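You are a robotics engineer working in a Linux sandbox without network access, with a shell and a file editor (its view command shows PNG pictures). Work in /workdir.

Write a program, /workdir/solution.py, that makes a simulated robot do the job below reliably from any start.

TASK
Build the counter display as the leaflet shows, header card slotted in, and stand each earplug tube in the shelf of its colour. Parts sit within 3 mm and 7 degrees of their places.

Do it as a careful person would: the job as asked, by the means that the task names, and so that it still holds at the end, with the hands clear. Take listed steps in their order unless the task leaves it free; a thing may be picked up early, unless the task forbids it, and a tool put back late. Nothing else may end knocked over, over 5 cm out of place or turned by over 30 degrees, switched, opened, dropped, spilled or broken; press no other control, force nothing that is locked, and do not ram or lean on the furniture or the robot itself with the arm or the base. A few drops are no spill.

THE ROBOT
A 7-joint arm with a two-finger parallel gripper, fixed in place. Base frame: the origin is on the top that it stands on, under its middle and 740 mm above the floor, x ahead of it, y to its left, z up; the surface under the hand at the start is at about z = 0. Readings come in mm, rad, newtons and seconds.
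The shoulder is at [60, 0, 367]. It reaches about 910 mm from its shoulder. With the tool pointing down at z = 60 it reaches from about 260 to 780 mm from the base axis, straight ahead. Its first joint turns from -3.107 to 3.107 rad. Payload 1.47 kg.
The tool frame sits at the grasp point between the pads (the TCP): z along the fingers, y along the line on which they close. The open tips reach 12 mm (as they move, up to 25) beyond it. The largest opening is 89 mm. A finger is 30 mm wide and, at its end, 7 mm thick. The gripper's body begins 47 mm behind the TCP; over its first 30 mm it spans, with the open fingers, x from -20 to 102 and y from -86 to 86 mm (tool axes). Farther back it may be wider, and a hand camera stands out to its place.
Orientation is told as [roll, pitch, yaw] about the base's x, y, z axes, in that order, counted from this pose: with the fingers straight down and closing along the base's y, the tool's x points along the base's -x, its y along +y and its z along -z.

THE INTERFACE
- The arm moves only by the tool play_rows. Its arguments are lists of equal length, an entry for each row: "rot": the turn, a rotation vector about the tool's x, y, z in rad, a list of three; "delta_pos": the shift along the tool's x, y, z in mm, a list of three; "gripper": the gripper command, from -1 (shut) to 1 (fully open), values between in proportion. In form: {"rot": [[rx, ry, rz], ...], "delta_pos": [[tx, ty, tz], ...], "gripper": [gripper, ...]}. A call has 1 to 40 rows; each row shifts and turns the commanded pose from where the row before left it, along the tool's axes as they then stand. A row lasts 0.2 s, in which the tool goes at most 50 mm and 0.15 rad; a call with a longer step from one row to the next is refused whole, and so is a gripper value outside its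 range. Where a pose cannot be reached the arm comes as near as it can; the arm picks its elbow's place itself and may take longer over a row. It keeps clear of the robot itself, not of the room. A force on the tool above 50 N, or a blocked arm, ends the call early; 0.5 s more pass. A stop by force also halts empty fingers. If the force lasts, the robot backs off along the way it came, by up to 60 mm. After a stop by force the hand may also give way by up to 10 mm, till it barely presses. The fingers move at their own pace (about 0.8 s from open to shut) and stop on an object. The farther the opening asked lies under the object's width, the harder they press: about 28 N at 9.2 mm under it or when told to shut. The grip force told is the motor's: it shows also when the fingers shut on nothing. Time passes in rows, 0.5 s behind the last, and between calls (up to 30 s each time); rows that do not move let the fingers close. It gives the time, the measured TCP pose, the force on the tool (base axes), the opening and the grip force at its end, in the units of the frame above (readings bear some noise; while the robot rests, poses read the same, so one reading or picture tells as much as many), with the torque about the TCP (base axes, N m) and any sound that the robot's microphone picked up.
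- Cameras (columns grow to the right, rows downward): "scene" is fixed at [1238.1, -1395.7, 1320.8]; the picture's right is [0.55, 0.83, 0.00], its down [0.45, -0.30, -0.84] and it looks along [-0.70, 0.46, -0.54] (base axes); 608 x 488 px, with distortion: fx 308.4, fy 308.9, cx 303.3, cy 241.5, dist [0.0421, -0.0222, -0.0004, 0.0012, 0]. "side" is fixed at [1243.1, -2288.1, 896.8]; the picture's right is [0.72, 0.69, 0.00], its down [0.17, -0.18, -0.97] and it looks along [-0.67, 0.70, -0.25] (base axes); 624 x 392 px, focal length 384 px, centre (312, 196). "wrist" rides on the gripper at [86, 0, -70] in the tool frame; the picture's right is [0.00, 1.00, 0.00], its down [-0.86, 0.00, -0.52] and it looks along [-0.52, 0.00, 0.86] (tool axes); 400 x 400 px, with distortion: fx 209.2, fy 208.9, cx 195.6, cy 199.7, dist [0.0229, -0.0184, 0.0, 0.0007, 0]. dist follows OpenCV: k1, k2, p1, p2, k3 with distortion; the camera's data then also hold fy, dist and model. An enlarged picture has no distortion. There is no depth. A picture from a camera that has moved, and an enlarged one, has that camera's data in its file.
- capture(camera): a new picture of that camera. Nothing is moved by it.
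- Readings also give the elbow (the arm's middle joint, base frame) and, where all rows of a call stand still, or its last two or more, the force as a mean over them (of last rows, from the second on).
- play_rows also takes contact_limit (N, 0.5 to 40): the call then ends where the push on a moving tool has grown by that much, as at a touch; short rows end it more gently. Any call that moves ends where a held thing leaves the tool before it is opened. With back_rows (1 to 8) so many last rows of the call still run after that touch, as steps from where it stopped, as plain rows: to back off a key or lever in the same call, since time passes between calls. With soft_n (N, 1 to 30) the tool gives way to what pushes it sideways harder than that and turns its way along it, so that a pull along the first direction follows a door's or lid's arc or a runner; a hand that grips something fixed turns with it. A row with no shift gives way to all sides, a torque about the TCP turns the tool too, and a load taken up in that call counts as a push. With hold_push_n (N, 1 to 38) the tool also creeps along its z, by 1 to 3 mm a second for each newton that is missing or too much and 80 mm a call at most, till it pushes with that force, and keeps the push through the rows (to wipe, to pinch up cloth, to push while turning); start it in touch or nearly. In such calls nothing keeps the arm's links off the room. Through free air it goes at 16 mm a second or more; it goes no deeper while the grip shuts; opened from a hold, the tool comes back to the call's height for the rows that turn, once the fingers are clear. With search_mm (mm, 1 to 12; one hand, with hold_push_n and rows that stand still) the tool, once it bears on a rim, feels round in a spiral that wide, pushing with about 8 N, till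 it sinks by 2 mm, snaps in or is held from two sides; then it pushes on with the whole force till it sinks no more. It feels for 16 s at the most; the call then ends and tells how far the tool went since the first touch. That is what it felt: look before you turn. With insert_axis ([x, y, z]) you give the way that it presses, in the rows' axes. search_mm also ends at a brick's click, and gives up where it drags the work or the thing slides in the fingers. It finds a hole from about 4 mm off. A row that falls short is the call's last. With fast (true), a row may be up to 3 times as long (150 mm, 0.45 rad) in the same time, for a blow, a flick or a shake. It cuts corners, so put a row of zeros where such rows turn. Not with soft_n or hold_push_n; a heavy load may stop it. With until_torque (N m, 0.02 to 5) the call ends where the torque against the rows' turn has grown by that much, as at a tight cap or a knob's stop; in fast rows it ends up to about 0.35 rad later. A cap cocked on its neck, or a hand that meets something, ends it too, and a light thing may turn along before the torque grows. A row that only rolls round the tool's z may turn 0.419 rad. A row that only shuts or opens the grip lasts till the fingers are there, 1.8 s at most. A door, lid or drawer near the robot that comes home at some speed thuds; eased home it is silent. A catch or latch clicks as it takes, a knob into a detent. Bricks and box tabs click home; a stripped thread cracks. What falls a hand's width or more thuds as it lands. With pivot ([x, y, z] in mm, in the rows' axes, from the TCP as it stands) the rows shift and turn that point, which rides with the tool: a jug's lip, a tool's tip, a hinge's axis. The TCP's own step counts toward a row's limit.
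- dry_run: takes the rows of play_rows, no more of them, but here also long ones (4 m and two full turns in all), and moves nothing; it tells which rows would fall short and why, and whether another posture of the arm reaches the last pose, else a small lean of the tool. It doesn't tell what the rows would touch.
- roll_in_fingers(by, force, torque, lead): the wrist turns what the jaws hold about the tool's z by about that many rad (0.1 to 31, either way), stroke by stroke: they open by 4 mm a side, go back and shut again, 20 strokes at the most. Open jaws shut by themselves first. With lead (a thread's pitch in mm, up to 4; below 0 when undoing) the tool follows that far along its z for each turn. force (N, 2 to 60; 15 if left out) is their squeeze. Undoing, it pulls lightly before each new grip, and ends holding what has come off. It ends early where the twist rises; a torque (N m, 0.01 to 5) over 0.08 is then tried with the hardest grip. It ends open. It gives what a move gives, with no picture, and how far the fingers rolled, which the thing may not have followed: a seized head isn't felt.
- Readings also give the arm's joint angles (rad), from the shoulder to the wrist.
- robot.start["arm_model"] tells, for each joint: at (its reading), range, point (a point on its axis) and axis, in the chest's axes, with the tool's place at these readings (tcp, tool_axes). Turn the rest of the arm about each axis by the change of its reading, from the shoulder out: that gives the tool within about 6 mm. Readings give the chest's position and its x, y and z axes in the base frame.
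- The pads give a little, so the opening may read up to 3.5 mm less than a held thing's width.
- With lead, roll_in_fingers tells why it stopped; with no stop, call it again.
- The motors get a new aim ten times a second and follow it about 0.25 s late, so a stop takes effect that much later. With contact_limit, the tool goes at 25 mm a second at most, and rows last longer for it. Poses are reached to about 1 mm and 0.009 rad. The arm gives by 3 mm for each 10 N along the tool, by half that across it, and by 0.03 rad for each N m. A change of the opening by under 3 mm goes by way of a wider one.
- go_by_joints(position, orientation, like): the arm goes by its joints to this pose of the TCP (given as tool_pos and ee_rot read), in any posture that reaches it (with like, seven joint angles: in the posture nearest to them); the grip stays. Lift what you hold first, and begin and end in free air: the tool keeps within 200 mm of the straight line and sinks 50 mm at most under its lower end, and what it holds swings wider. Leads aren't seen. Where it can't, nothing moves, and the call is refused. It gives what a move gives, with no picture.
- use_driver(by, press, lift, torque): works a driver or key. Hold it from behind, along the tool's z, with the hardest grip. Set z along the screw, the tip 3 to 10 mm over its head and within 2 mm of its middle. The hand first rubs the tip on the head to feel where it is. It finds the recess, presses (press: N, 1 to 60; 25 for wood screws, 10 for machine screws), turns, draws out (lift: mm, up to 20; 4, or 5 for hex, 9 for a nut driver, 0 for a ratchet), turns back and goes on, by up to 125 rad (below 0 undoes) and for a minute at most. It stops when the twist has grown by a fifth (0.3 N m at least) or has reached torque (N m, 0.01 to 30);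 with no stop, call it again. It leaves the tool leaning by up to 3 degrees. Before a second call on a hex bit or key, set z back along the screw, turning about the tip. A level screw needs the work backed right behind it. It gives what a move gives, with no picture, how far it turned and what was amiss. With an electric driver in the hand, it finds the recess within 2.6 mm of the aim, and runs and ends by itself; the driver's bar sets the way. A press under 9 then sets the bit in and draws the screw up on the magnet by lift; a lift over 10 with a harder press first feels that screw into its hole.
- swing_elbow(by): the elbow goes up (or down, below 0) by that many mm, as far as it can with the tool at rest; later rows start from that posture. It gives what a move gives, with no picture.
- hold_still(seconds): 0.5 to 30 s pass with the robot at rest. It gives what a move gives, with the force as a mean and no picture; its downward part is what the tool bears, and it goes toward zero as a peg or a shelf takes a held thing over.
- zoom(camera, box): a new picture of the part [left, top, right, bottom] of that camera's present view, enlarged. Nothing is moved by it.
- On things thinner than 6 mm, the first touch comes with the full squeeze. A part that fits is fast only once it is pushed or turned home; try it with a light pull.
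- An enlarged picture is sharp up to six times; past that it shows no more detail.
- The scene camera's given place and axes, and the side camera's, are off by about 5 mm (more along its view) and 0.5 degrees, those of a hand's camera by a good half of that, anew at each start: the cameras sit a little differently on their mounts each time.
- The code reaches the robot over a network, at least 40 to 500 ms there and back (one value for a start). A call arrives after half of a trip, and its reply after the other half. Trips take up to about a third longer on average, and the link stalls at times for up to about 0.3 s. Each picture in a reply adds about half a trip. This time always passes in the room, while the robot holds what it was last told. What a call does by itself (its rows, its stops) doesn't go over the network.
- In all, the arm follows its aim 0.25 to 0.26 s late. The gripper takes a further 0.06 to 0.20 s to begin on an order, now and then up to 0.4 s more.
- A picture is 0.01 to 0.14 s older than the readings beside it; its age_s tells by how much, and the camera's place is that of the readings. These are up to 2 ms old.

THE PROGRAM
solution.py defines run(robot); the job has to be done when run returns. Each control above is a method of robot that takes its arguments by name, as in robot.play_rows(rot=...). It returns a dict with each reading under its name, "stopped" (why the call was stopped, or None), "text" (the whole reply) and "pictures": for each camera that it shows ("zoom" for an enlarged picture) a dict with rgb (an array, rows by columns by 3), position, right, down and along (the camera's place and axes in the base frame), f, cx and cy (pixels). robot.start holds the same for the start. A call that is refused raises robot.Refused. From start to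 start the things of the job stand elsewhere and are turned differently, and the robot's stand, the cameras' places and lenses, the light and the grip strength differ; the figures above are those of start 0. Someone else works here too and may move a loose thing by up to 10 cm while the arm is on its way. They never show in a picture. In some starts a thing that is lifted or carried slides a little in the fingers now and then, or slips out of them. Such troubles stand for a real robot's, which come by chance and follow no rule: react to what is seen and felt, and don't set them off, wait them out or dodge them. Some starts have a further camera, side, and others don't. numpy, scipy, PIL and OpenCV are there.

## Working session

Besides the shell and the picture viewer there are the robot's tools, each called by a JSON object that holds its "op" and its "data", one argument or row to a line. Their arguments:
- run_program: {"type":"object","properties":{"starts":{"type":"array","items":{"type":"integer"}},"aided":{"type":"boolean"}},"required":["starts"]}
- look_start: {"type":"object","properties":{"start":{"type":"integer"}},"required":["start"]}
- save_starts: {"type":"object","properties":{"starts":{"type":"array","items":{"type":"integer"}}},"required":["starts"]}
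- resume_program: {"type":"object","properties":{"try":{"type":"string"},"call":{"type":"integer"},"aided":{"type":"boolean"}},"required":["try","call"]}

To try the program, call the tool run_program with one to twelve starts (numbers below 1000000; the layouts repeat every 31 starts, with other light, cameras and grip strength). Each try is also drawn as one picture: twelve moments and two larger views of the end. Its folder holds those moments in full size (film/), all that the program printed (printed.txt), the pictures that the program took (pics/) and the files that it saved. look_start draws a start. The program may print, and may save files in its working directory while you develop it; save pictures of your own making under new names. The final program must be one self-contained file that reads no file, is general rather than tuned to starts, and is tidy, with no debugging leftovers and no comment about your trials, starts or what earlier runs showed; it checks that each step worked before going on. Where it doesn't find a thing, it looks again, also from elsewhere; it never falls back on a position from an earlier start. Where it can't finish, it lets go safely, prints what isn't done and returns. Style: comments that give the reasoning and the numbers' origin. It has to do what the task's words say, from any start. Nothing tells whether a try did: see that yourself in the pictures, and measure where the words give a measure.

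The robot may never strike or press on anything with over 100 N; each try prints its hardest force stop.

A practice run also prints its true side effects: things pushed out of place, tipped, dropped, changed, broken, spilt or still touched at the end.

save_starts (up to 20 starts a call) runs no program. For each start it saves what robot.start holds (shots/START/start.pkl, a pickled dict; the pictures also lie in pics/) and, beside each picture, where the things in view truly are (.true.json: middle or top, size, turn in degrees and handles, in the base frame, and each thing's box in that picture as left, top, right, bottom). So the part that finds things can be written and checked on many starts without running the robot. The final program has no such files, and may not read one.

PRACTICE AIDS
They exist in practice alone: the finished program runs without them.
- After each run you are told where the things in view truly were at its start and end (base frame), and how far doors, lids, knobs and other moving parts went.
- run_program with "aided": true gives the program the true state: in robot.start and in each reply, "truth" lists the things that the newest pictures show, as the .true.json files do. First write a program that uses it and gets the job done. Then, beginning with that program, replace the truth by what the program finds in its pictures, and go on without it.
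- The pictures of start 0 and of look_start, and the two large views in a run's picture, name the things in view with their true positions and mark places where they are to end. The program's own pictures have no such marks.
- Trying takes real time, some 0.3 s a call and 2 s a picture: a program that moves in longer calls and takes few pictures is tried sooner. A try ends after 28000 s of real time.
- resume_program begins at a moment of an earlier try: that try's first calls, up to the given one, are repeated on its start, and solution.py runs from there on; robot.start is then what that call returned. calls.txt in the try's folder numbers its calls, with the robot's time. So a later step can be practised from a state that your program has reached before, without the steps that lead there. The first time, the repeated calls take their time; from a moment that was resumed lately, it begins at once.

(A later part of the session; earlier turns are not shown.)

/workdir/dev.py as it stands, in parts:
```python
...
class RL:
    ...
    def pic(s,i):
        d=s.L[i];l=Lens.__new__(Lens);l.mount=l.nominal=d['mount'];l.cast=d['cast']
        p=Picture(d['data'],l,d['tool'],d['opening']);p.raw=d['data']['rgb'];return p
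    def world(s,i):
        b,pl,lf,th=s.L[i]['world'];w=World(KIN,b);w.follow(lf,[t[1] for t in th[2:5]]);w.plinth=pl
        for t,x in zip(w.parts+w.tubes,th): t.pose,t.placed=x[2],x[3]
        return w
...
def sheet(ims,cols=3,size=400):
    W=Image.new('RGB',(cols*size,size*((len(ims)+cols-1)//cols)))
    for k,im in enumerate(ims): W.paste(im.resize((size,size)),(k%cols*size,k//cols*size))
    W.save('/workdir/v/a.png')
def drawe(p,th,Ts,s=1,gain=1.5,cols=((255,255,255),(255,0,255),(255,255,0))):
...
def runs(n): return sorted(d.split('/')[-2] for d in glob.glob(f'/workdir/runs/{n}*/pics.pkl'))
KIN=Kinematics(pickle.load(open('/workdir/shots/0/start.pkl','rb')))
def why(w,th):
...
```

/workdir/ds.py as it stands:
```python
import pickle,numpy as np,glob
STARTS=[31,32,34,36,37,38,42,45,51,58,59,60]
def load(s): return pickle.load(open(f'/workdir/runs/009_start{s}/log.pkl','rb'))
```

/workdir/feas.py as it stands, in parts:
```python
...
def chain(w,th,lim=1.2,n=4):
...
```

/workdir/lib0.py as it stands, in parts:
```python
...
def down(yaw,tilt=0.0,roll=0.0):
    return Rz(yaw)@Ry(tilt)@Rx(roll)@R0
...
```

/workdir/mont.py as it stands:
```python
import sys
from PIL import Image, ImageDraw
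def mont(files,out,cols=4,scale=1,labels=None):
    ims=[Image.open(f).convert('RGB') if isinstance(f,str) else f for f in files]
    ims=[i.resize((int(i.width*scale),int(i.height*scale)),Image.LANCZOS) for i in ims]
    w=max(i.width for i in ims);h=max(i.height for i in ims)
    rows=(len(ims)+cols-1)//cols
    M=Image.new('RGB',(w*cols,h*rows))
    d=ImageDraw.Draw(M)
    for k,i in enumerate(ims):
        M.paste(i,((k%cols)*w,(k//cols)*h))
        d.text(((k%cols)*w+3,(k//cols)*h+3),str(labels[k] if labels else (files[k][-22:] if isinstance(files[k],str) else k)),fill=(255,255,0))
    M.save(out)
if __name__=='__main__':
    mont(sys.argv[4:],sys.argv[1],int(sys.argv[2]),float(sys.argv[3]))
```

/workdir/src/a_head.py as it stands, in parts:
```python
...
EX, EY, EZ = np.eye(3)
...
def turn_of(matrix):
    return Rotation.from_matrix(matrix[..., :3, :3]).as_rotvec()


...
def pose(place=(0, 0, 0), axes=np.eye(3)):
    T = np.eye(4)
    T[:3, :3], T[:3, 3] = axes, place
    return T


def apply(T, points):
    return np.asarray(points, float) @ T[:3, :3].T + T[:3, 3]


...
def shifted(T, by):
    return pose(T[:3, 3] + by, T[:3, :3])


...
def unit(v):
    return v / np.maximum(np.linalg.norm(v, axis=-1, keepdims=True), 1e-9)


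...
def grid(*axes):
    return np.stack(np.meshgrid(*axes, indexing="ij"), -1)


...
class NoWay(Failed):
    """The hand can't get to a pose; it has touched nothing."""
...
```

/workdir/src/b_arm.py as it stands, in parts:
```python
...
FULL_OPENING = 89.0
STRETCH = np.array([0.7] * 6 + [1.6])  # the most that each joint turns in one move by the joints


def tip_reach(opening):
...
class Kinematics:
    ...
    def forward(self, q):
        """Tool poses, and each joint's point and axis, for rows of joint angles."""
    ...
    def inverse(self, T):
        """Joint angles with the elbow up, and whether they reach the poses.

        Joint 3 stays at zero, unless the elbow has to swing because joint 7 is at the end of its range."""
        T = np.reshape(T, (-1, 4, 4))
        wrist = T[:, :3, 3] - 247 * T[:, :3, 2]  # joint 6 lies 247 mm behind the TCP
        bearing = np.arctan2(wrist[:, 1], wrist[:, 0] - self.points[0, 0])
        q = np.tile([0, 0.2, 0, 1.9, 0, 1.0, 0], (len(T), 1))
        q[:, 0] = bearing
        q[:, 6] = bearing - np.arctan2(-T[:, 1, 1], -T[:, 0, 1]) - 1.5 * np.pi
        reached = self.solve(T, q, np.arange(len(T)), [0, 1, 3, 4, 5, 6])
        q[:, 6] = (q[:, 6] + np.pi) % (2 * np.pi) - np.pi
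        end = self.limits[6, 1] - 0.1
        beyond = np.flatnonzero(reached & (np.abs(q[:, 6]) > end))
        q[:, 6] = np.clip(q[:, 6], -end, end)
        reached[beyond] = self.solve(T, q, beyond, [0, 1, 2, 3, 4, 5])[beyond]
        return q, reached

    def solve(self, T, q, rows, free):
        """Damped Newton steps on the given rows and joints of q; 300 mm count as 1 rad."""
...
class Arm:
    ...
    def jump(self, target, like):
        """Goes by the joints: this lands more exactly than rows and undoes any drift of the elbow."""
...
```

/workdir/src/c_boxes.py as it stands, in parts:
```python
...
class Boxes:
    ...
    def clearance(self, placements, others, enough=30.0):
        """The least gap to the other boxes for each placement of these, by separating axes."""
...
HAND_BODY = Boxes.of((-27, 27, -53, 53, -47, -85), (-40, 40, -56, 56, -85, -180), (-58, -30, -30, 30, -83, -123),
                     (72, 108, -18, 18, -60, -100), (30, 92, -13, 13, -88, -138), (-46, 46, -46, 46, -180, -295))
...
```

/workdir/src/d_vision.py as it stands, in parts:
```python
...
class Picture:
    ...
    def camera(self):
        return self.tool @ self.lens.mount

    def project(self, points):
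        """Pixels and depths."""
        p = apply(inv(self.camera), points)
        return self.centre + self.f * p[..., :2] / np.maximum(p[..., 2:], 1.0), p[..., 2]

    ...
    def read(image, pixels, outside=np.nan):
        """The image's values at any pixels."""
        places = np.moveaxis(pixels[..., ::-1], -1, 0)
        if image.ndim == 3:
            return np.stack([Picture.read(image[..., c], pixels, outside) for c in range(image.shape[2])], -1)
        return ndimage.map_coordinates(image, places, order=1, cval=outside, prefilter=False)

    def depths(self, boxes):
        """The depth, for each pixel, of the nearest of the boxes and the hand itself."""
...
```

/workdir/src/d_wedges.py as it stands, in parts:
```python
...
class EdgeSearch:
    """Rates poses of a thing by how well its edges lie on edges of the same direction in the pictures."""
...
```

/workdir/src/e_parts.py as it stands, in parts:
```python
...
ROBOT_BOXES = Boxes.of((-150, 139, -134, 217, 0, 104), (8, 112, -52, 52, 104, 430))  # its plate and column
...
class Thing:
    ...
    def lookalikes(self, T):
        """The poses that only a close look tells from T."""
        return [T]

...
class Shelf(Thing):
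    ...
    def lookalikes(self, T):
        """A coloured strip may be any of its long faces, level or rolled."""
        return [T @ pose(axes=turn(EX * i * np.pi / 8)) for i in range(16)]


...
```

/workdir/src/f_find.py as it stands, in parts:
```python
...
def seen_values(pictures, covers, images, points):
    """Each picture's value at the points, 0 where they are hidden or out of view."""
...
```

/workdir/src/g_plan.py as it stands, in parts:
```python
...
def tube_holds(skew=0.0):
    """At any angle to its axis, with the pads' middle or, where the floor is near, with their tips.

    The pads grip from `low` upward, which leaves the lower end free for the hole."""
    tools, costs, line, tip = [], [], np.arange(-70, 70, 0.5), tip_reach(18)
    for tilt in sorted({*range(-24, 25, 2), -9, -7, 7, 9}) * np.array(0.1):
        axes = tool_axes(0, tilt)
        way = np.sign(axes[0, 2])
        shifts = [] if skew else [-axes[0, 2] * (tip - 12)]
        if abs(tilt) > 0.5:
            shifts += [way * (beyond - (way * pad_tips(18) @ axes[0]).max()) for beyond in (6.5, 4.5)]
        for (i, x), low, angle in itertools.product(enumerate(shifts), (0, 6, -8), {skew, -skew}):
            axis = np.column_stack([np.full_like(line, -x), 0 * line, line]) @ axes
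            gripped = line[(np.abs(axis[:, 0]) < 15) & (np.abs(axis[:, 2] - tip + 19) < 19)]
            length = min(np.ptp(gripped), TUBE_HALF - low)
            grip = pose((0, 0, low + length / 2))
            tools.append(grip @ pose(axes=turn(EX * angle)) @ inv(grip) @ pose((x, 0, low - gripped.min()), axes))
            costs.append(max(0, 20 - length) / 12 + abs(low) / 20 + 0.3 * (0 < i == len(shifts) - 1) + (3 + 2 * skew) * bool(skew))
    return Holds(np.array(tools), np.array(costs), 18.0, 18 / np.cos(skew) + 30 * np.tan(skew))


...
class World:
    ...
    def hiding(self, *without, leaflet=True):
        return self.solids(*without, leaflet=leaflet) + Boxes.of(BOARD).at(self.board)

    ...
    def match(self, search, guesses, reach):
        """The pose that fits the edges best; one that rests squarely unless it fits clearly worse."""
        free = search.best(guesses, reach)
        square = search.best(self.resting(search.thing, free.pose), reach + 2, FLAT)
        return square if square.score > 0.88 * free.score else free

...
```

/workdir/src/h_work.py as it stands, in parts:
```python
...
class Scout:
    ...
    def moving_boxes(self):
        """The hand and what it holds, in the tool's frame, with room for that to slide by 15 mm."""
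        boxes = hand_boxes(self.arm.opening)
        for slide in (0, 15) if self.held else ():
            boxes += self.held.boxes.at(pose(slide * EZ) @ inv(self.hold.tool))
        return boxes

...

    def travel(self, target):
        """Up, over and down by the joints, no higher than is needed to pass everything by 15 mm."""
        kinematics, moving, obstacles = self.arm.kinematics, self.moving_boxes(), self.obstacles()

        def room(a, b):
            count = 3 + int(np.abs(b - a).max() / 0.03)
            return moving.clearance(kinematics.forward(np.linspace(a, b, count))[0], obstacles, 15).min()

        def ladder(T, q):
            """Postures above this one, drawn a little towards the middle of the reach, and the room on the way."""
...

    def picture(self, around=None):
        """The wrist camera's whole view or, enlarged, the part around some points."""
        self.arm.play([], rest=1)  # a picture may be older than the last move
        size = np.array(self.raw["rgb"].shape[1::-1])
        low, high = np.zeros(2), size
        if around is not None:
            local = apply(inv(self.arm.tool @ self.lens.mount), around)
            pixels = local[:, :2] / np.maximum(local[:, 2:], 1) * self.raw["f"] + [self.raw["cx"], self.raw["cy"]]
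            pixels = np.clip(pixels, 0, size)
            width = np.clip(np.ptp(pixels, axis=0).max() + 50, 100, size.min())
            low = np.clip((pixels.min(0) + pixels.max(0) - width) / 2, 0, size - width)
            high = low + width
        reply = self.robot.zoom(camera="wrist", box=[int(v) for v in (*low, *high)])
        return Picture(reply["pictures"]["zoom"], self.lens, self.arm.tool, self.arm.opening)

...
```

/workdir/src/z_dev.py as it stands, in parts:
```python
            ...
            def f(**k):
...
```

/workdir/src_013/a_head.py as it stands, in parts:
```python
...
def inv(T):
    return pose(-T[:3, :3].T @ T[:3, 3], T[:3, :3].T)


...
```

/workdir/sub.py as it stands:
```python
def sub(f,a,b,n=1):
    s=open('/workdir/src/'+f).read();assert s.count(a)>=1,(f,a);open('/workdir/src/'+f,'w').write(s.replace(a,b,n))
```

View /workdir/v/a.png

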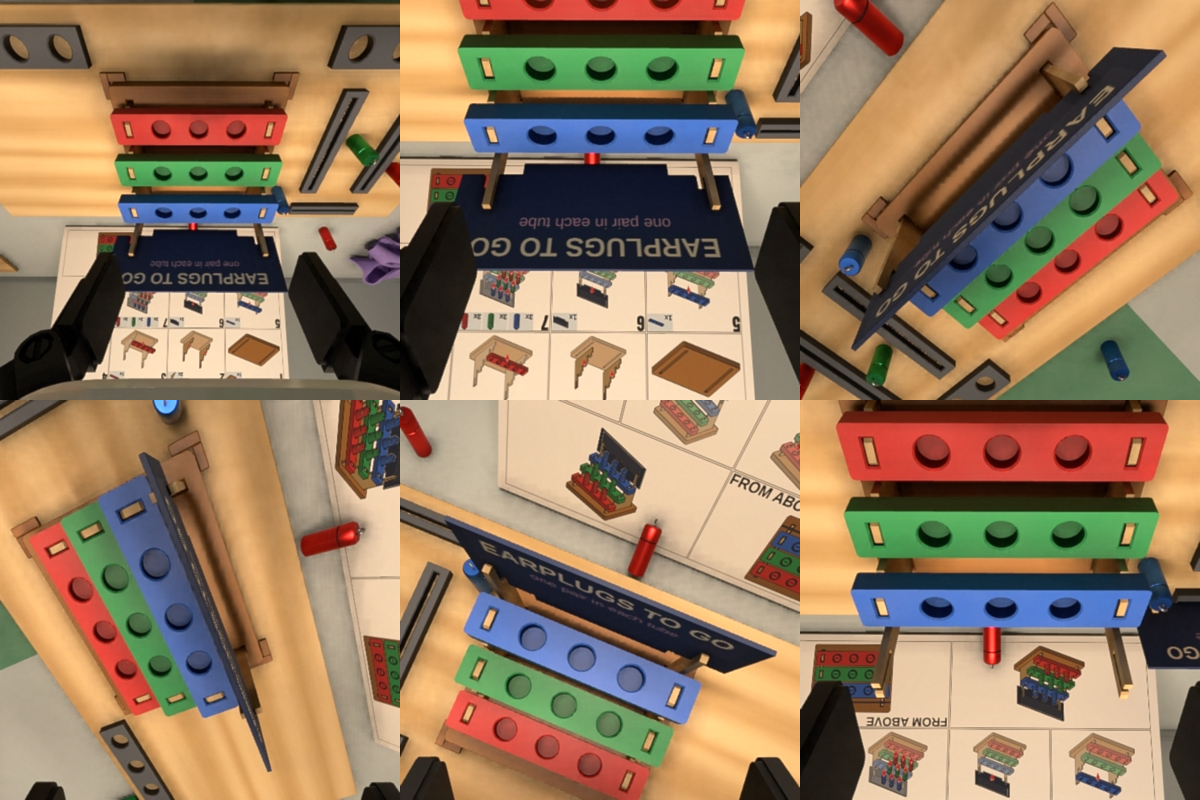

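```bash
cd /workdir && grep -h REFUSED runs/01[45]*/log.txt | sed 's/.*ther //' | cut -c1-150 | sort -u | head -24; cat > t.py <<'E'
from dev import *
pts=grid(np.linspace(-80,80,9),[0],(18,26,72,76)).reshape(-1,3)
for run in runs('015'):
    r=RL(run)
    i0=[i for i,d in enumerate(r.L) if d['world'] and d['world'][3]][0];w=r.world(i0)
    V=[]
    for i in list(range(3,11))+[i for i,d in enumerate(r.L) if 'inspect' in d['tag']][-3:]:
        p=r.pic(i);p.lens.cast=r.L[-1]['cast'];p.lens.mount=r.L[-1]['mount'];ww=w if i<i0 else r.world(i)
        if ww.card.pose is None: continue
        img=np.dstack([p.chroma-p.lens.cast,p.light,p.light-np.median(p.light)])
        v=seen_values([p],[p.depths(ww.hiding(ww.card))],[img],apply(ww.card.pose,pts))[0];V.append(v[v[:,2]>0])
    V=np.vstack(V);print(run[9:],len(V),'b-r',np.percentile(V[:,1]-V[:,0],[15,50,85]),'light',np.percentile(V[:,2],[15,50,85]),'rel',np.percentile(V[:,3],[15,50,85]))
E
python3 t.py
```

```text
    30    REFUSED go_by_joints it found no way there; nothing moved
    31    REFUSED go_by_joints it found no way there; nothing moved
    32    REFUSED go_by_joints it found no way there; nothing moved
    38    REFUSED go_by_joints it found no way there; nothing moved
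    44    REFUSED go_by_joints it found no way there; nothing moved
   332    REFUSED go_by_joints it found no way there; nothing moved
  1168    REFUSED go_by_joints it found no way there; nothing moved
  1172    REFUSED go_by_joints it found no way there; nothing moved
  1303    REFUSED go_by_joints it found no way there; nothing moved
  1367    REFUSED go_by_joints it found no way there; nothing moved
  1536    REFUSED go_by_joints it found no way there; nothing moved
  1592    REFUSED go_by_joints it found no way there; nothing moved
  1596    REFUSED go_by_joints it found no way there; nothing moved
  1798    REFUSED go_by_joints it found no way there; nothing moved
  2122    REFUSED go_by_joints it found no way there; nothing moved
  2458    REFUSED go_by_joints it found no way there; nothing moved
[-0.72, -0.14, 0.01, 2.75, -0.4, 0.09, 0.47] [-0.54, 0.41, 0.0, 2.86, 0.2, -0.57, 0.06] [ 393. -258.  216.] [ 357. -222.   76.]
[-0.72, -0.14, 0.01, 2.75, -0.4, 0.09, 0.47] [-0.57, 0.44, 0.0, 2.71, 0.21, -0.46, 0.01] [ 393. -258.  216.] [ 392. -258.   76.]
[-0.89, -0.44, -0.14, 2.56, 0.49, 1.19, -2.05] [-1.13, -0.81, 0.0, 2.85, 0.47, 1.31, -2.08] [ 302. -207.  310.] [ 235. -139.  286.]
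[-0.9, -0.42, -0.14, 2.55, 0.5, 1.19, -2.05] [-1.14, -0.79, 0.0, 2.84, 0.47, 1.3, -2.09] [ 303. -208.  310.] [ 234. -142.  286.]
[-0.9, -0.43, -0.13, 2.55, 0.5, 1.18, -2.05] [-1.14, -0.79, 0.0, 2.84, 0.47, 1.3, -2.09] [ 302. -209.  308.] [ 234. -142.  286.]
[-0.94, -0.47, -0.1, 2.57, 0.48, 1.2, -2.03] [-1.15, -0.85, 0.0, 2.86, 0.46, 1.34, -2.08] [ 293. -202.  311.] [ 229. -133.  288.]
[-0.95, -0.45, -0.09, 2.56, 0.48, 1.19, -2.04] [-1.13, -0.82, 0.0, 2.85, 0.46, 1.32, -2.08] [ 297. -208.  311.] [ 233. -137.  288.]
[-0.96, -0.44, -0.1, 2.55, 0.48, 1.2, -2.05] [-1.15, -0.81, 0.0, 2.84, 0.46, 1.32, -2.1] [ 293. -212.  310.] [ 230. -142.  288.]
104 143 b-r [-0.02  0.19  0.38] light [3.1  3.37 3.99] rel [-1.42 -1.24 -0.62]
107 169 b-r [0.03 0.24 0.56] light [2.94 3.26 3.9 ] rel [-1.4  -1.14 -0.54]
112 153 b-r [0.06 0.25 0.44] light [2.92 3.11 3.75] rel [-1.45 -1.26 -0.74]
117 129 b-r [-0.04  0.12  0.35] light [3.27 3.6  4.12] rel [-1.32 -0.99 -0.44]
120 150 b-r [0.03 0.21 0.5 ] light [3.08 3.29 3.88] rel [-1.38 -1.06 -0.48]
121 231 b-r [0.02 0.19 0.39] light [3.2  3.5  4.02] rel [-1.27 -0.93 -0.51]
94 140 b-r [0.02 0.17 0.37] light [3.15 3.43 4.06] rel [-1.31 -1.04 -0.44]
96 145 b-r [-0.04  0.13  0.31] light [3.08 3.36 3.9 ] rel [-1.34 -1.02 -0.48]
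98 134 b-r [-0.01  0.2   0.4 ] light [3.17 3.49 4.13] rel [-1.3  -1.07 -0.49]
99 142 b-r [-0.05  0.12  0.34] light [3.36 3.67 4.19] rel [-1.26 -0.96 -0.45]
```

```bash
cd /workdir && cat > t.py <<'E'
from dev import *
Q=np.array([[-0.54, 0.41, 0.0, 2.86, 0.2, -0.57, 0.06],[-0.57, 0.44, 0.0, 2.71, 0.21, -0.46, 0.01],[-1.13, -0.81, 0.0, 2.85, 0.47, 1.31, -2.08],[-0.72, -0.14, 0.01, 2.75, -0.4, 0.09, 0.47],[-0.89, -0.44, -0.14, 2.56, 0.49, 1.19, -2.05]])
def info(Q):
    T,P,A=KIN.forward(Q);return np.column_stack([Q[:,[1,3,5]],np.hypot(P[:,5,0]-60,P[:,5,1]),P[:,5,2],np.hypot(T[:,0,3]-60,T[:,1,3]),T[:,2,3],HAND_BODY.clearance(T,ROBOT_BOXES,200)])
print(info(Q).round(2));print(KIN.limits.T)
A=[]
for run in runs('015')+runs('014'):
    r=RL(run);T=np.array([d['tool'] for d in r.L]);q,ok=KIN.inverse(T);A.append(info(q[ok]))
A=np.vstack(A);print(len(A));A=A[np.unique(A[:,3].round()//2,return_index=True)[1]];print(A[:14].round(2))
E
python3 t.py; grep -B3 -A3 "2.86, 0.2, -0.57" runs/015*/log.txt | cut -c1-200
```

```text
[[  0.41   2.86  -0.57 197.83 265.06 370.06  74.84 124.1 ]
 [  0.44   2.71  -0.46 246.81 266.47 420.49  77.53 169.79]
 [ -0.81   2.85   1.31 164.41 521.22 221.72 285.17  90.94]
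 [ -0.14   2.75   0.09 251.42 408.4  422.33 215.52 175.58]
 [ -0.44   2.56   1.19 256.05 540.42 316.35 310.36 184.51]]
[[-3.05 -2.02 -3.05 -0.05 -3.05 -1.66 -3.05]
 [ 3.05  2.06  3.05  3.16  3.05  3.11  3.05]]
2329
[[ -1.33   3.02   1.24  77.1  525.54 203.83 300.7   48.78]
 [ -1.33   3.01   1.24  77.53 525.73 203.85 300.7   48.67]
 [ -1.15   2.98   1.09 105.15 522.89 233.19 298.7   82.74]
 [ -1.15   2.93   1.33 105.77 538.51 195.17 299.1   72.09]
 [ -1.13   2.93   1.32 108.31 538.34 197.77 298.9   74.92]
 [ -1.12   2.96   1.11 109.7  526.5  233.25 300.2   65.91]
 [ -1.08   2.91   1.25 117.23 537.61 213.31 300.5   81.  ]
 [ -1.08   2.91   1.25 117.71 538.04 213.3  300.6   81.44]
 [ -1.07   2.89   1.34 119.83 543.05 198.05 300.1   65.28]
 [ -1.01   2.99   1.39 124.   501.3  202.9  279.5   63.04]
 [ -1.02   2.9    1.4  127.14 536.35 189.23 293.8   80.78]
 [ -0.98   2.93   1.35 132.11 519.86 207.54 288.1   90.71]
 [ -0.87   3.05   0.94 135.14 465.54 219.21 221.4   59.9 ]
 [ -0.9    3.01   1.07 136.53 482.26 205.23 233.4   58.41]]
runs/015_start98/log.txt-   290    REFUSED go_by_joints it found no way ther [-0.72, -0.14, 0.01, 2.75, -0.4, 0.09, 0.47] [-0.57, 0.44, 0.0, 2.71, 0.21, -0.46, 0.01] [ 393. -258.  216.] [ 392. -258.  
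runs/015_start98/log.txt-   290 !!!! Trying again: a move by the joints was refused: it found no way there; nothing moved.
runs/015_start98/log.txt-   290 PUT green shelf spot [ 100.  -185.     7.5] tilt0 yaw-0 tool [  89.6 -185.    32.5] tilt26v yaw0 
runs/015_start98/log.txt:   290    REFUSED go_by_joints it found no way ther [-0.72, -0.14, 0.01, 2.75, -0.4, 0.09, 0.47] [-0.54, 0.41, 0.0, 2.86, 0.2, -0.57, 0.06] [ 393. -258.  216.] [ 357. -222.   
runs/015_start98/log.txt-   290 !!!! Trying again: a move by the joints was refused: it found no way there; nothing moved.
runs/015_start98/log.txt-   290 PUT green shelf spot [220.   44.   18.5] tilt0 yaw-0 tool [209.6  44.   43.5] tilt26v yaw0 
runs/015_start98/log.txt-   296   inhand #29 0.28/456 used [-3.5 -0.3  4.3] 13.7 op 35.9 [err [-1.3 -0.7 -5.8] tilt 14/8]
```

```bash
cd /workdir && cat > t.py <<'E'
from dev import *
r=RL('015_start120');w=r.world(len(r.L)-12);Bi=inv(w.board)
print('leaflet',(Bi@w.leaflet)[:3,3],np.degrees(turn_of(Bi@w.leaflet)[2]),'robot',Bi[:3,3])
for i in range(len(r.L)-1,0,-1):
    w=r.world(i);c=[t for t in w.tubes if t.pose is not None and not t.placed and apply(Bi,t.pose[:3,3])[1]>160]
    if c and 'closely' in r.L[i]['tag']: break
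th=c[0];print(i,(Bi@th.pose).round(2),'in leaflet',(inv(w.leaflet)@th.pose)[:3,2:].T);why(w,th)
ii=[k for k,d in enumerate(r.L) if 'closely' in d['tag'] and np.linalg.norm(apply(Bi,d['tool'][:3,3])[:2]-(220,168))<170][:3]
sheet([drawe(r.pic(k),th,[th.pose],gain=1.1) for k in ii])
E
python3 t.py
```

```text
leaflet [ -9.06 173.84   0.  ] -2.2593237910024517 robot [-519.98 -129.06   -0.02]
129 [[ -0.    -1.    -0.06 219.78]
 [ -0.     0.06  -1.   165.95]
 [  1.    -0.    -0.     9.  ]
 [  0.     0.     0.     1.  ]] in leaflet [[ -0.02  -1.    -0.  ]
 [228.97   1.14   9.  ]]
  w 18.0 room 8.0 10 10 [0.67 0.77 0.87 0.97];  w 18.0 room 8.0 14 0 [];  w 18.0 room 8.0 7 0 [];
```

View /workdir/v/a.png

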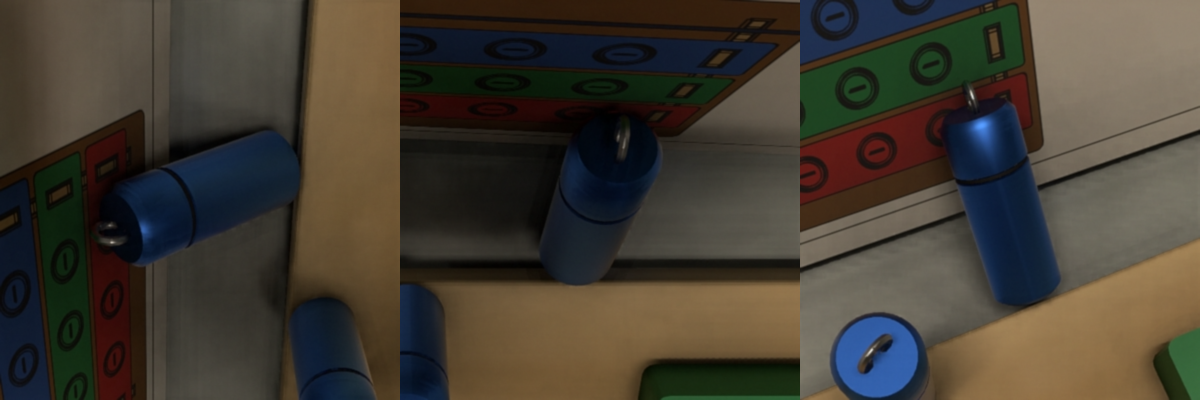

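```bash
cd /workdir && cat > t.py <<'E'
from dev import *
import feas
r=RL('015_start120');w=r.world(129);Bi=inv(w.board)
th=[t for t in w.tubes if t.pose is not None and not t.placed and apply(Bi,t.pose[:3,3])[1]>160][0]
print(th,feas.chain(w,th))
for i in range(len(r.L)):
    if r.L[i]['world'] and r.L[i]['world'][3]:
        w=r.world(i);c=[t for t in w.tubes if t.pose is not None and not t.placed and np.linalg.norm(apply(Bi,t.pose[:3,3])[:2]-(220,167))<15]
        if c and (i==0 or not np.array_equal(c[0].pose,globals().get('prev'))): prev=c[0].pose;print(i,r.L[i]['tag'],(Bi@prev)[:3,2:].T.round(2).tolist(),[ (apply(Bi,t['centre']).round(1),round(t['yaw']-np.degrees(turn_of(w.board)[2])),t.get('tilt')) for t in r.L[i]['truth'] or [] if 'tube' in t['name'] and np.linalg.norm(apply(Bi,t['centre'])[:2]-(220,167))<15])
E
python3 t.py; grep -n "!!!!" runs/015_start120/log.txt | cut -c1-120; ls runs/015_start120 runs/015_start120/film | head -30
```

```text
green tube (['green tube [219 145 30] l0.87 c3.5 o31>F [ 0 -31 112] l0.70 1s'], True)
15 get_bearings/locate/look_closely [[0.01, 1.0, 0.0], [219.53, 165.16, 9.0]] [(array([219.9, 169.3,   9. ]), 178, 90)]
21 put/look_in_hand [[0.03, 1.0, 0.0], [219.24, 166.29, 9.0]] [(array([219.9, 169.3,   9. ]), 178, 90)]
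83 survey/locate/look_closely [[-0.03, -1.0, -0.0], [218.93, 165.2, 9.0]] [(array([219.9, 169.3,   9. ]), 178, 90)]
94 survey/locate/look_closely [[-0.04, -1.0, -0.0], [219.65, 165.06, 9.0]] [(array([219.9, 169.3,   9. ]), 178, 90)]
105 survey/locate/look_closely [[-0.01, -1.0, -0.0], [219.32, 165.67, 9.0]] [(array([219.9, 169.3,   9. ]), 178, 90)]
116 survey/locate/look_closely [[0.03, 1.0, 0.0], [219.79, 164.85, 9.0]] [(array([219.9, 169.3,   9. ]), 178, 90)]
127 survey/locate/look_closely [[-0.06, -1.0, -0.0], [219.78, 165.95, 9.0]] [(array([219.9, 169.3,   9. ]), 178, 90)]
104:   724 !!!! Trying again: there is no way to grasp the green tube.
107:   778 !!!! Trying again: there is no way to grasp the green tube.
110:   830 !!!! Trying again: there is no way to grasp the green tube.
113:   885 !!!! Trying again: there is no way to grasp the green tube.
116:   940 !!!! Trying again: there is no way to grasp the green tube.
119:   997 !!!! Stopped: there is no way to grasp the green tube.
120:  1006 !!!! Not in place: green tube
runs/015_start120:
calls.txt
film
film.png
log.txt
pics
pics.pkl
printed.txt
solution.py

runs/015_start120/film:
00_0s.png
01_36s.png
02_59s.png
03_121s.png
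04_174s.png
05_228s.png
06_335s.png
07_416s.png
08_572s.png
09_784s.png
10_870s.png
11_1007s.png
```

```bash
cd /workdir && cat > t.py <<'E'
from dev import *
r=RL('015_start120');w=r.world(21);Bi=inv(w.board)
th=[t for t in w.tubes if t.pose is not None and not t.placed and np.linalg.norm(apply(Bi,t.pose[:3,3])[:2]-(220,167))<15][0]
ims=[]
for i0 in (15,83,94,116):
    ii=[k for k in range(i0-3,i0+6) if 'closely' in r.L[k]['tag'] and np.linalg.norm(r.pic(k).project(th.pose[:3,3])[0]-200)<60]
    P=[r.pic(k) for k in ii];S=EdgeSearch(P,th,w.hiding(th));F=[w.match(S,T,5.0) for T in th.lookalikes(th.pose)]
    print(ii,[(round(f.score,1),round(f.share,2),round(f.sought),apply(Bi,f.pose[:3,3]).round(1).tolist()) for f in F],[apply(Bi,p.camera[:3,3]).round() for p in P])
    if i0 in (15,83): ims+=[drawe(p,th,[],gain=1.3) for p in P][:3]
sheet(ims)
E
python3 t.py
```

```text
[18, 19, 20] [(np.float64(197.6), np.float64(0.5), 466, [219.4, 165.3, 9.0]), (np.float64(131.7), np.float64(0.36), 465, [219.3, 165.5, 8.4])] [array([294., 164., 183.]), array([155., 215., 183.]), array([182.,  99., 183.])]
[83, 84, 85] [(np.float64(204.0), np.float64(0.51), 469, [219.4, 165.2, 9.0]), (np.float64(117.5), np.float64(0.33), 469, [219.3, 165.2, 9.0])] [array([294., 164., 183.]), array([155., 215., 182.]), array([182.,  99., 183.])]
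[94, 95, 96] [(np.float64(216.0), np.float64(0.54), 469, [219.3, 165.3, 9.0]), (np.float64(117.7), np.float64(0.33), 469, [219.3, 165.2, 9.0])] [array([295., 164., 183.]), array([155., 215., 183.]), array([182., 100., 182.])]
[116, 117, 118] [(np.float64(161.4), np.float64(0.42), 471, [219.2, 165.1, 9.0]), (np.float64(96.6), np.float64(0.29), 467, [219.2, 165.3, 9.0])] [array([294., 165., 183.]), array([155., 215., 183.]), array([182.,  99., 183.])]
```

View /workdir/v/a.png

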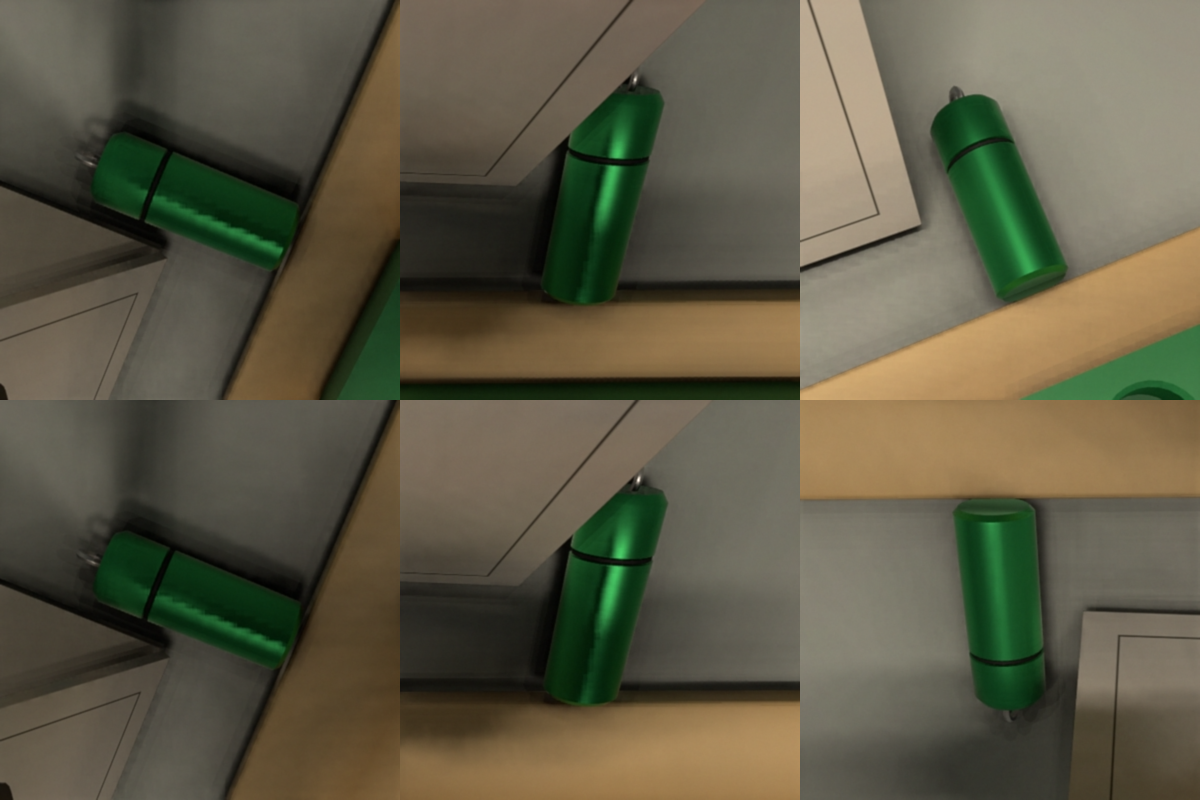

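```bash
cd /workdir && cp -r src src_015 && cat > t.py <<'E'
from sub import sub
# holds on the lower end of a tube
sub('g_plan.py','''    The pads grip from `low` upward, which leaves the lower end free for the hole."""''',
'''    The pads grip from `low` upward, which as a rule leaves the lower end free for the hole."""''')
sub('g_plan.py','(0, 6, -8), {skew, -skew})','(0, 6, -8, -21), {skew, -skew})')
# travel
s=open('src/h_work.py').read()
a=s.index('    def travel(self, target):');b=s.index('    def picture(self, around=None):')
s=s[:a]+'''    def ladder(self, T, q):
        """Poses and postures above this one, as far up as the way is free; the high ones lie nearer mid-reach."""
        heights = np.array([0, 25, 55, 90, 140, 200])
        inward = unit(T[:3, 3] * [1, 1, 0]) * np.clip(480 - np.hypot(*T[:2, 3]), -100, 100) / 400
        rungs = np.array([shifted(T, h * EZ + max(0, h - 90) * inward) for h in heights])
        postures = np.tile(q, (len(rungs), 1))
        reached = self.arm.kinematics.solve(rungs, postures, np.arange(len(rungs)), WITHOUT_SWING)
        room = self.moving_boxes().clearance(rungs, self.obstacles(), 2.5)
        free = np.logical_and.accumulate(reached & (room > room[0] - 1.5) | (heights == 0))
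        return heights[free], rungs[free], postures[free]

    def travel(self, target):
        """Straight up, over by the joints and straight down, no higher than is needed to pass everything by 15 mm."""
        arm, kinematics = self.arm, self.arm.kinematics
        (goal,), (reached,) = kinematics.inverse(target)
        if not reached:
            raise NoWay("a pose is out of reach")
        moving, obstacles, most = self.moving_boxes(), self.obstacles(), 1.0
        (rises, up, starts), (falls, down, ends) = self.ladder(arm.aim, arm.joints), self.ladder(target, goal)
        for pair in sorted(np.ndindex(len(up), len(down)), key=lambda pair: rises[pair[0]] + falls[pair[1]]):
            a, b = starts[pair[0]], ends[pair[1]]
            way = kinematics.forward(np.linspace(a, b, 3 + int(np.abs(b - a).max() / 0.03)))[0]
            if (room := moving.clearance(way, obstacles, 15).min()) > most:
                most, (i, j) = room, pair
            if most >= 15:
                break
        if most == 1.0:
            raise NoWay("there is no free way")
        if i:
            arm.glide(*up[1:i + 1])
        # Short stretches keep the arm's own way close to the one that was checked.
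        for q in np.linspace(arm.joints, ends[j], 1 + int(np.ceil(np.abs((ends[j] - arm.joints) / STRETCH).max())))[1:-1]:
            arm.jump(kinematics.forward(q[None])[0][0], q)
        arm.jump(down[j], ends[j])
        if j:
            arm.glide(*down[j - 1::-1])

'''+s[b:]
open('src/h_work.py','w').write(s)
sub('b_arm.py','''STRETCH = np.array([0.7] * 6 + [1.6])  # the most that each joint turns in one move by the joints
''','''STRETCH = np.array([0.7] * 6 + [1.6])  # the most that each joint turns in one move by the joints
WITHOUT_SWING = [0, 1, 3, 4, 5, 6]     # all joints but the one that swings the elbow sideways
''')
sub('b_arm.py','np.arange(len(T)), [0, 1, 3, 4, 5, 6])','np.arange(len(T)), WITHOUT_SWING)')
E
python3 t.py; grep -n "def jump" -A18 src/b_arm.py | head -5; cat sub.py
```

```text
132:    def jump(self, target, like):
133-        """Goes by the joints: this lands more exactly than rows and undoes any drift of the elbow."""
134-        like = np.clip(like, *self.kinematics.limits.T)
135-        try:
136-            self.reply = self.robot.go_by_joints(
def sub(f,a,b,n=1):
    s=open('/workdir/src/'+f).read();assert s.count(a)>=1,(f,a);open('/workdir/src/'+f,'w').write(s.replace(a,b,n))
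```

```bash
cd /workdir && cat > t.py <<'E'
import re,glob,collections
D=collections.defaultdict(list)
for f in glob.glob('runs/015*/log.txt'):
    for l in open(f):
        m=re.search(r'(close|sits|plausible) (?:\w+ )?(side|card|shelf|tube) (True|False)? ?#\d+ ([\d.-]+)/(\d+)',l)
        if m: D[m[1],m[2],m[3]].append(float(m[4]))
for k,v in sorted(D.items(),key=str): print(k,len(v),sorted(v)[:7],max(v))
E
python3 t.py; grep -h "again #" runs/015*/log.txt | awk '{print $4}' | sort -n | head -12 | tr '\n' ' '
```

```text
('close', 'card', None) 8 [0.14, 0.23, 0.27, 0.37, 0.38, 0.38, 0.38] 0.39
('close', 'shelf', None) 8 [0.37, 0.38, 0.39, 0.4, 0.42, 0.42, 0.46] 0.49
('close', 'side', None) 1 [0.42] 0.42
('close', 'tube', None) 43 [0.12, 0.12, 0.14, 0.15, 0.16, 0.17, 0.2] 0.62
('plausible', 'card', 'False') 1 [0.27] 0.27
('plausible', 'card', 'True') 14 [0.14, 0.21, 0.22, 0.23, 0.33, 0.33, 0.34] 0.39
('plausible', 'side', 'True') 1 [0.42] 0.42
('plausible', 'tube', 'False') 62 [0.06, 0.07, 0.09, 0.09, 0.09, 0.09, 0.09] 0.4
('sits', 'card', 'False') 1 [0.13] 0.13
('sits', 'card', 'True') 12 [0.46, 0.46, 0.47, 0.47, 0.47, 0.48, 0.48] 0.51
('sits', 'shelf', 'True') 28 [0.41, 0.42, 0.43, 0.43, 0.43, 0.44, 0.44] 0.54
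('sits', 'side', 'False') 1 [0.28] 0.28
('sits', 'side', 'True') 20 [0.33, 0.34, 0.34, 0.35, 0.36, 0.36, 0.37] 0.48
('sits', 'tube', 'True') 105 [0.55, 0.55, 0.56, 0.57, 0.57, 0.58, 0.58] 0.72
0.43/779 0.44/541 0.44/556 0.45/356 0.45/541 0.46/546 0.46/587 0.47/541 0.47/543 0.47/566 0.47/569 0.48/535 
```

```bash
cd /workdir && grep -E "close .* tube #[0-9]+ 0\.[0-3]|plausible .* tube False #[0-9]+ 0\.[2-4]|plausible header" runs/015*/log.txt | sed 's/  */ /g; s/runs.015_start//; s/.log.txt//; s/\[ /[/g' | cut -c1-130 | head -50
```

```text
107: 63 plausible red tube False #14 0.35/1129 300 [-110.8 152.8 13.3] tilt48v yaw86
107: 461 plausible red tube False #53 0.36/596 166 [-110.4 153.5 12.1] tilt50v yaw-123
121: 431 plausible header card False #43 0.27/1582 307 [4.9 58.8 104.9] tilt1 yaw-0
121: 468 plausible header card True #51 0.21/3901 508 [8.4 -95.4 86.6] tilt31v yaw-0
121: 491 plausible header card True #54 0.14/2064 134 [6.3 -105.9 83.4] tilt23v yaw-0
121: 577 plausible header card True #65 0.22/2923 407 [-233.4 2.6 19.7] tilt90 yaw-91
121: 577 plausible red tube False #65 0.20/1223 151 [-22.3 -159. 59.2] tilt57 yaw113
121: 622 plausible header card True #68 0.23/1645 247 [-232. 4.9 20.7] tilt89v yaw-90
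121: 706 close green tube #80 0.17/494 None 
121: 782 plausible header card True #91 0.34/2182 560 [39.3 -11.5 26.7] tilt87 yaw10
121: 782 plausible green tube False #91 0.22/541 74 [333.3 -110.9 74.5] tilt26 yaw163
121: 816 plausible header card True #94 0.38/1053 312 [39. -11.3 29.9] tilt89v yaw10
121: 835 close green tube #97 0.27/533 [443.8 -67. 4.4] tilt89 yaw-56 [err [-58.9 -30.5 -4.5] tilt 89/90]
121: 873 close green tube #103 0.12/510 None 
121: 913 plausible header card True #111 0.36/2406 665 [38.6 -11.6 29.8] tilt89 yaw10
121: 948 plausible header card True #114 0.38/1053 311 [38.9 -11.2 29.9] tilt89v yaw10
121: 1050 plausible header card True #131 0.33/2436 614 [38.8 -12. 25.9] tilt87 yaw10
121: 1050 plausible blue tube False #131 0.23/577 86 [454.2 -195.8 37.7] tilt61 yaw46
121: 1050 plausible green tube False #131 0.34/550 142 [474. -162.4 30. ] tilt53 yaw24
121: 1050 plausible green tube False #131 0.40/370 118 [506.1 -178.3 40.3] tilt46 yaw-171
121: 1084 plausible header card True #134 0.37/1052 310 [38.8 -11.6 29.8] tilt89v yaw11
121: 1106 close blue tube #137 0.12/540 None 
121: 1142 close green tube #143 0.14/533 None 
121: 1214 plausible header card True #154 0.33/2172 540 [39.8 -11.3 31.9] tilt89v yaw10
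121: 1244 plausible header card True #157 0.39/1045 322 [38.6 -11.6 30.1] tilt89v yaw10
121: 1267 close green tube #160 0.16/559 None 
121: 1322 plausible header card True #171 0.35/2412 645 [38.4 -11.4 28.2] tilt89 yaw10
121: 1351 plausible header card True #174 0.38/1045 313 [38.3 -11.5 30.4] tilt89v yaw11
121: 1374 close blue tube #177 0.15/543 None 
121: 1412 plausible green tube False #183 0.20/512 60 [501.6 -179.2 29.4] tilt87v yaw62
121: 1412 close green tube #183 0.20/512 None 
```

```bash
cd /workdir && cat > t.py <<'E'
from dev import *
r=RL('015_start107');w=r.world(53);Bi=inv(w.board)
print([(t['name'][:9],apply(Bi,t['centre']).round(1),t.get('tilt')) for t in r.L[50]['truth']+r.L[51]['truth']+r.L[52]['truth'] if 'tube' in t['name'] and np.linalg.norm(apply(Bi,t['centre'])[:2]-(-110,153))<40][:2], (Bi@w.leaflet)[:3,3])
c=apply(w.board,(-110.4,153.5,15));ims=[]
for i in range(46,54):
    p=r.pic(i);u=p.project(c)[0].astype(int)
    if (u>30).all() and (u<370).all(): ims.append(Image.fromarray(np.clip(p.raw[u[1]-30:u[1]+30,u[0]-30:u[0]+30]*1.3,0,255).astype(np.uint8)).resize((300,300),Image.BICUBIC))
sheet(ims,4,300)
E
python3 t.py; grep -E "LOCATE|!!!!" runs/015_start107/log.txt | sed 's/  */ /g; s/tilt0 //g; s/yaw[-0-9]*//g' | cut -c1-420
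```

```text
[('earplug t', array([-110.3,  166.7,   22. ]), 54), ('earplug t', array([-110.3,  166.7,   22. ]), 54)] [  0.42 171.35   0.02]
 104 LOCATE 11 red shelf [225.6 30.9 18.5] ; green shelf [252.3 97.6 18.5] ; blue shelf [ 310.8 -179.2 7.5] ; blue tube [ 336.8 -129.4 34.5] ; blue tube [367.8 -12.7 9. ] tilt90 ; blue tube [-201.2 60.7 34.5] ; green tube [ -69.8 -202.5 23.5] ; green tube [ 380.3 -108.8 23.5] ; green tube [-287.8 79. 34.5] ; red tube [236.3 -21.9 34.5] ; red tube [-120.1 66.4 34.5] ; red tube None
 480 LOCATE 8 blue tube [219.6 77.2 20. ] tilt90 ; blue tube [-201.2 60.7 34.5] ; green tube [ -70.1 -201.3 23.5] ; green tube [ 380.2 -108.2 23.5] ; green tube [-287.8 79. 34.5] ; red tube [236.3 -21.9 34.5] ; red tube [-120.1 66.4 34.5] ; red tube None
 773 !!!! Trying again: there is no free way.
 773 !!!! Trying again: there is no free way.
 773 !!!! Trying again: there is no free way.
 773 !!!! Trying again: there is no free way.
 773 !!!! Trying again: there is no free way.
 773 !!!! Stopped: there is no free way.
 773 !!!! While clearing the hand: there is no free way.
 773 !!!! Not in place: red tube, red tube
```

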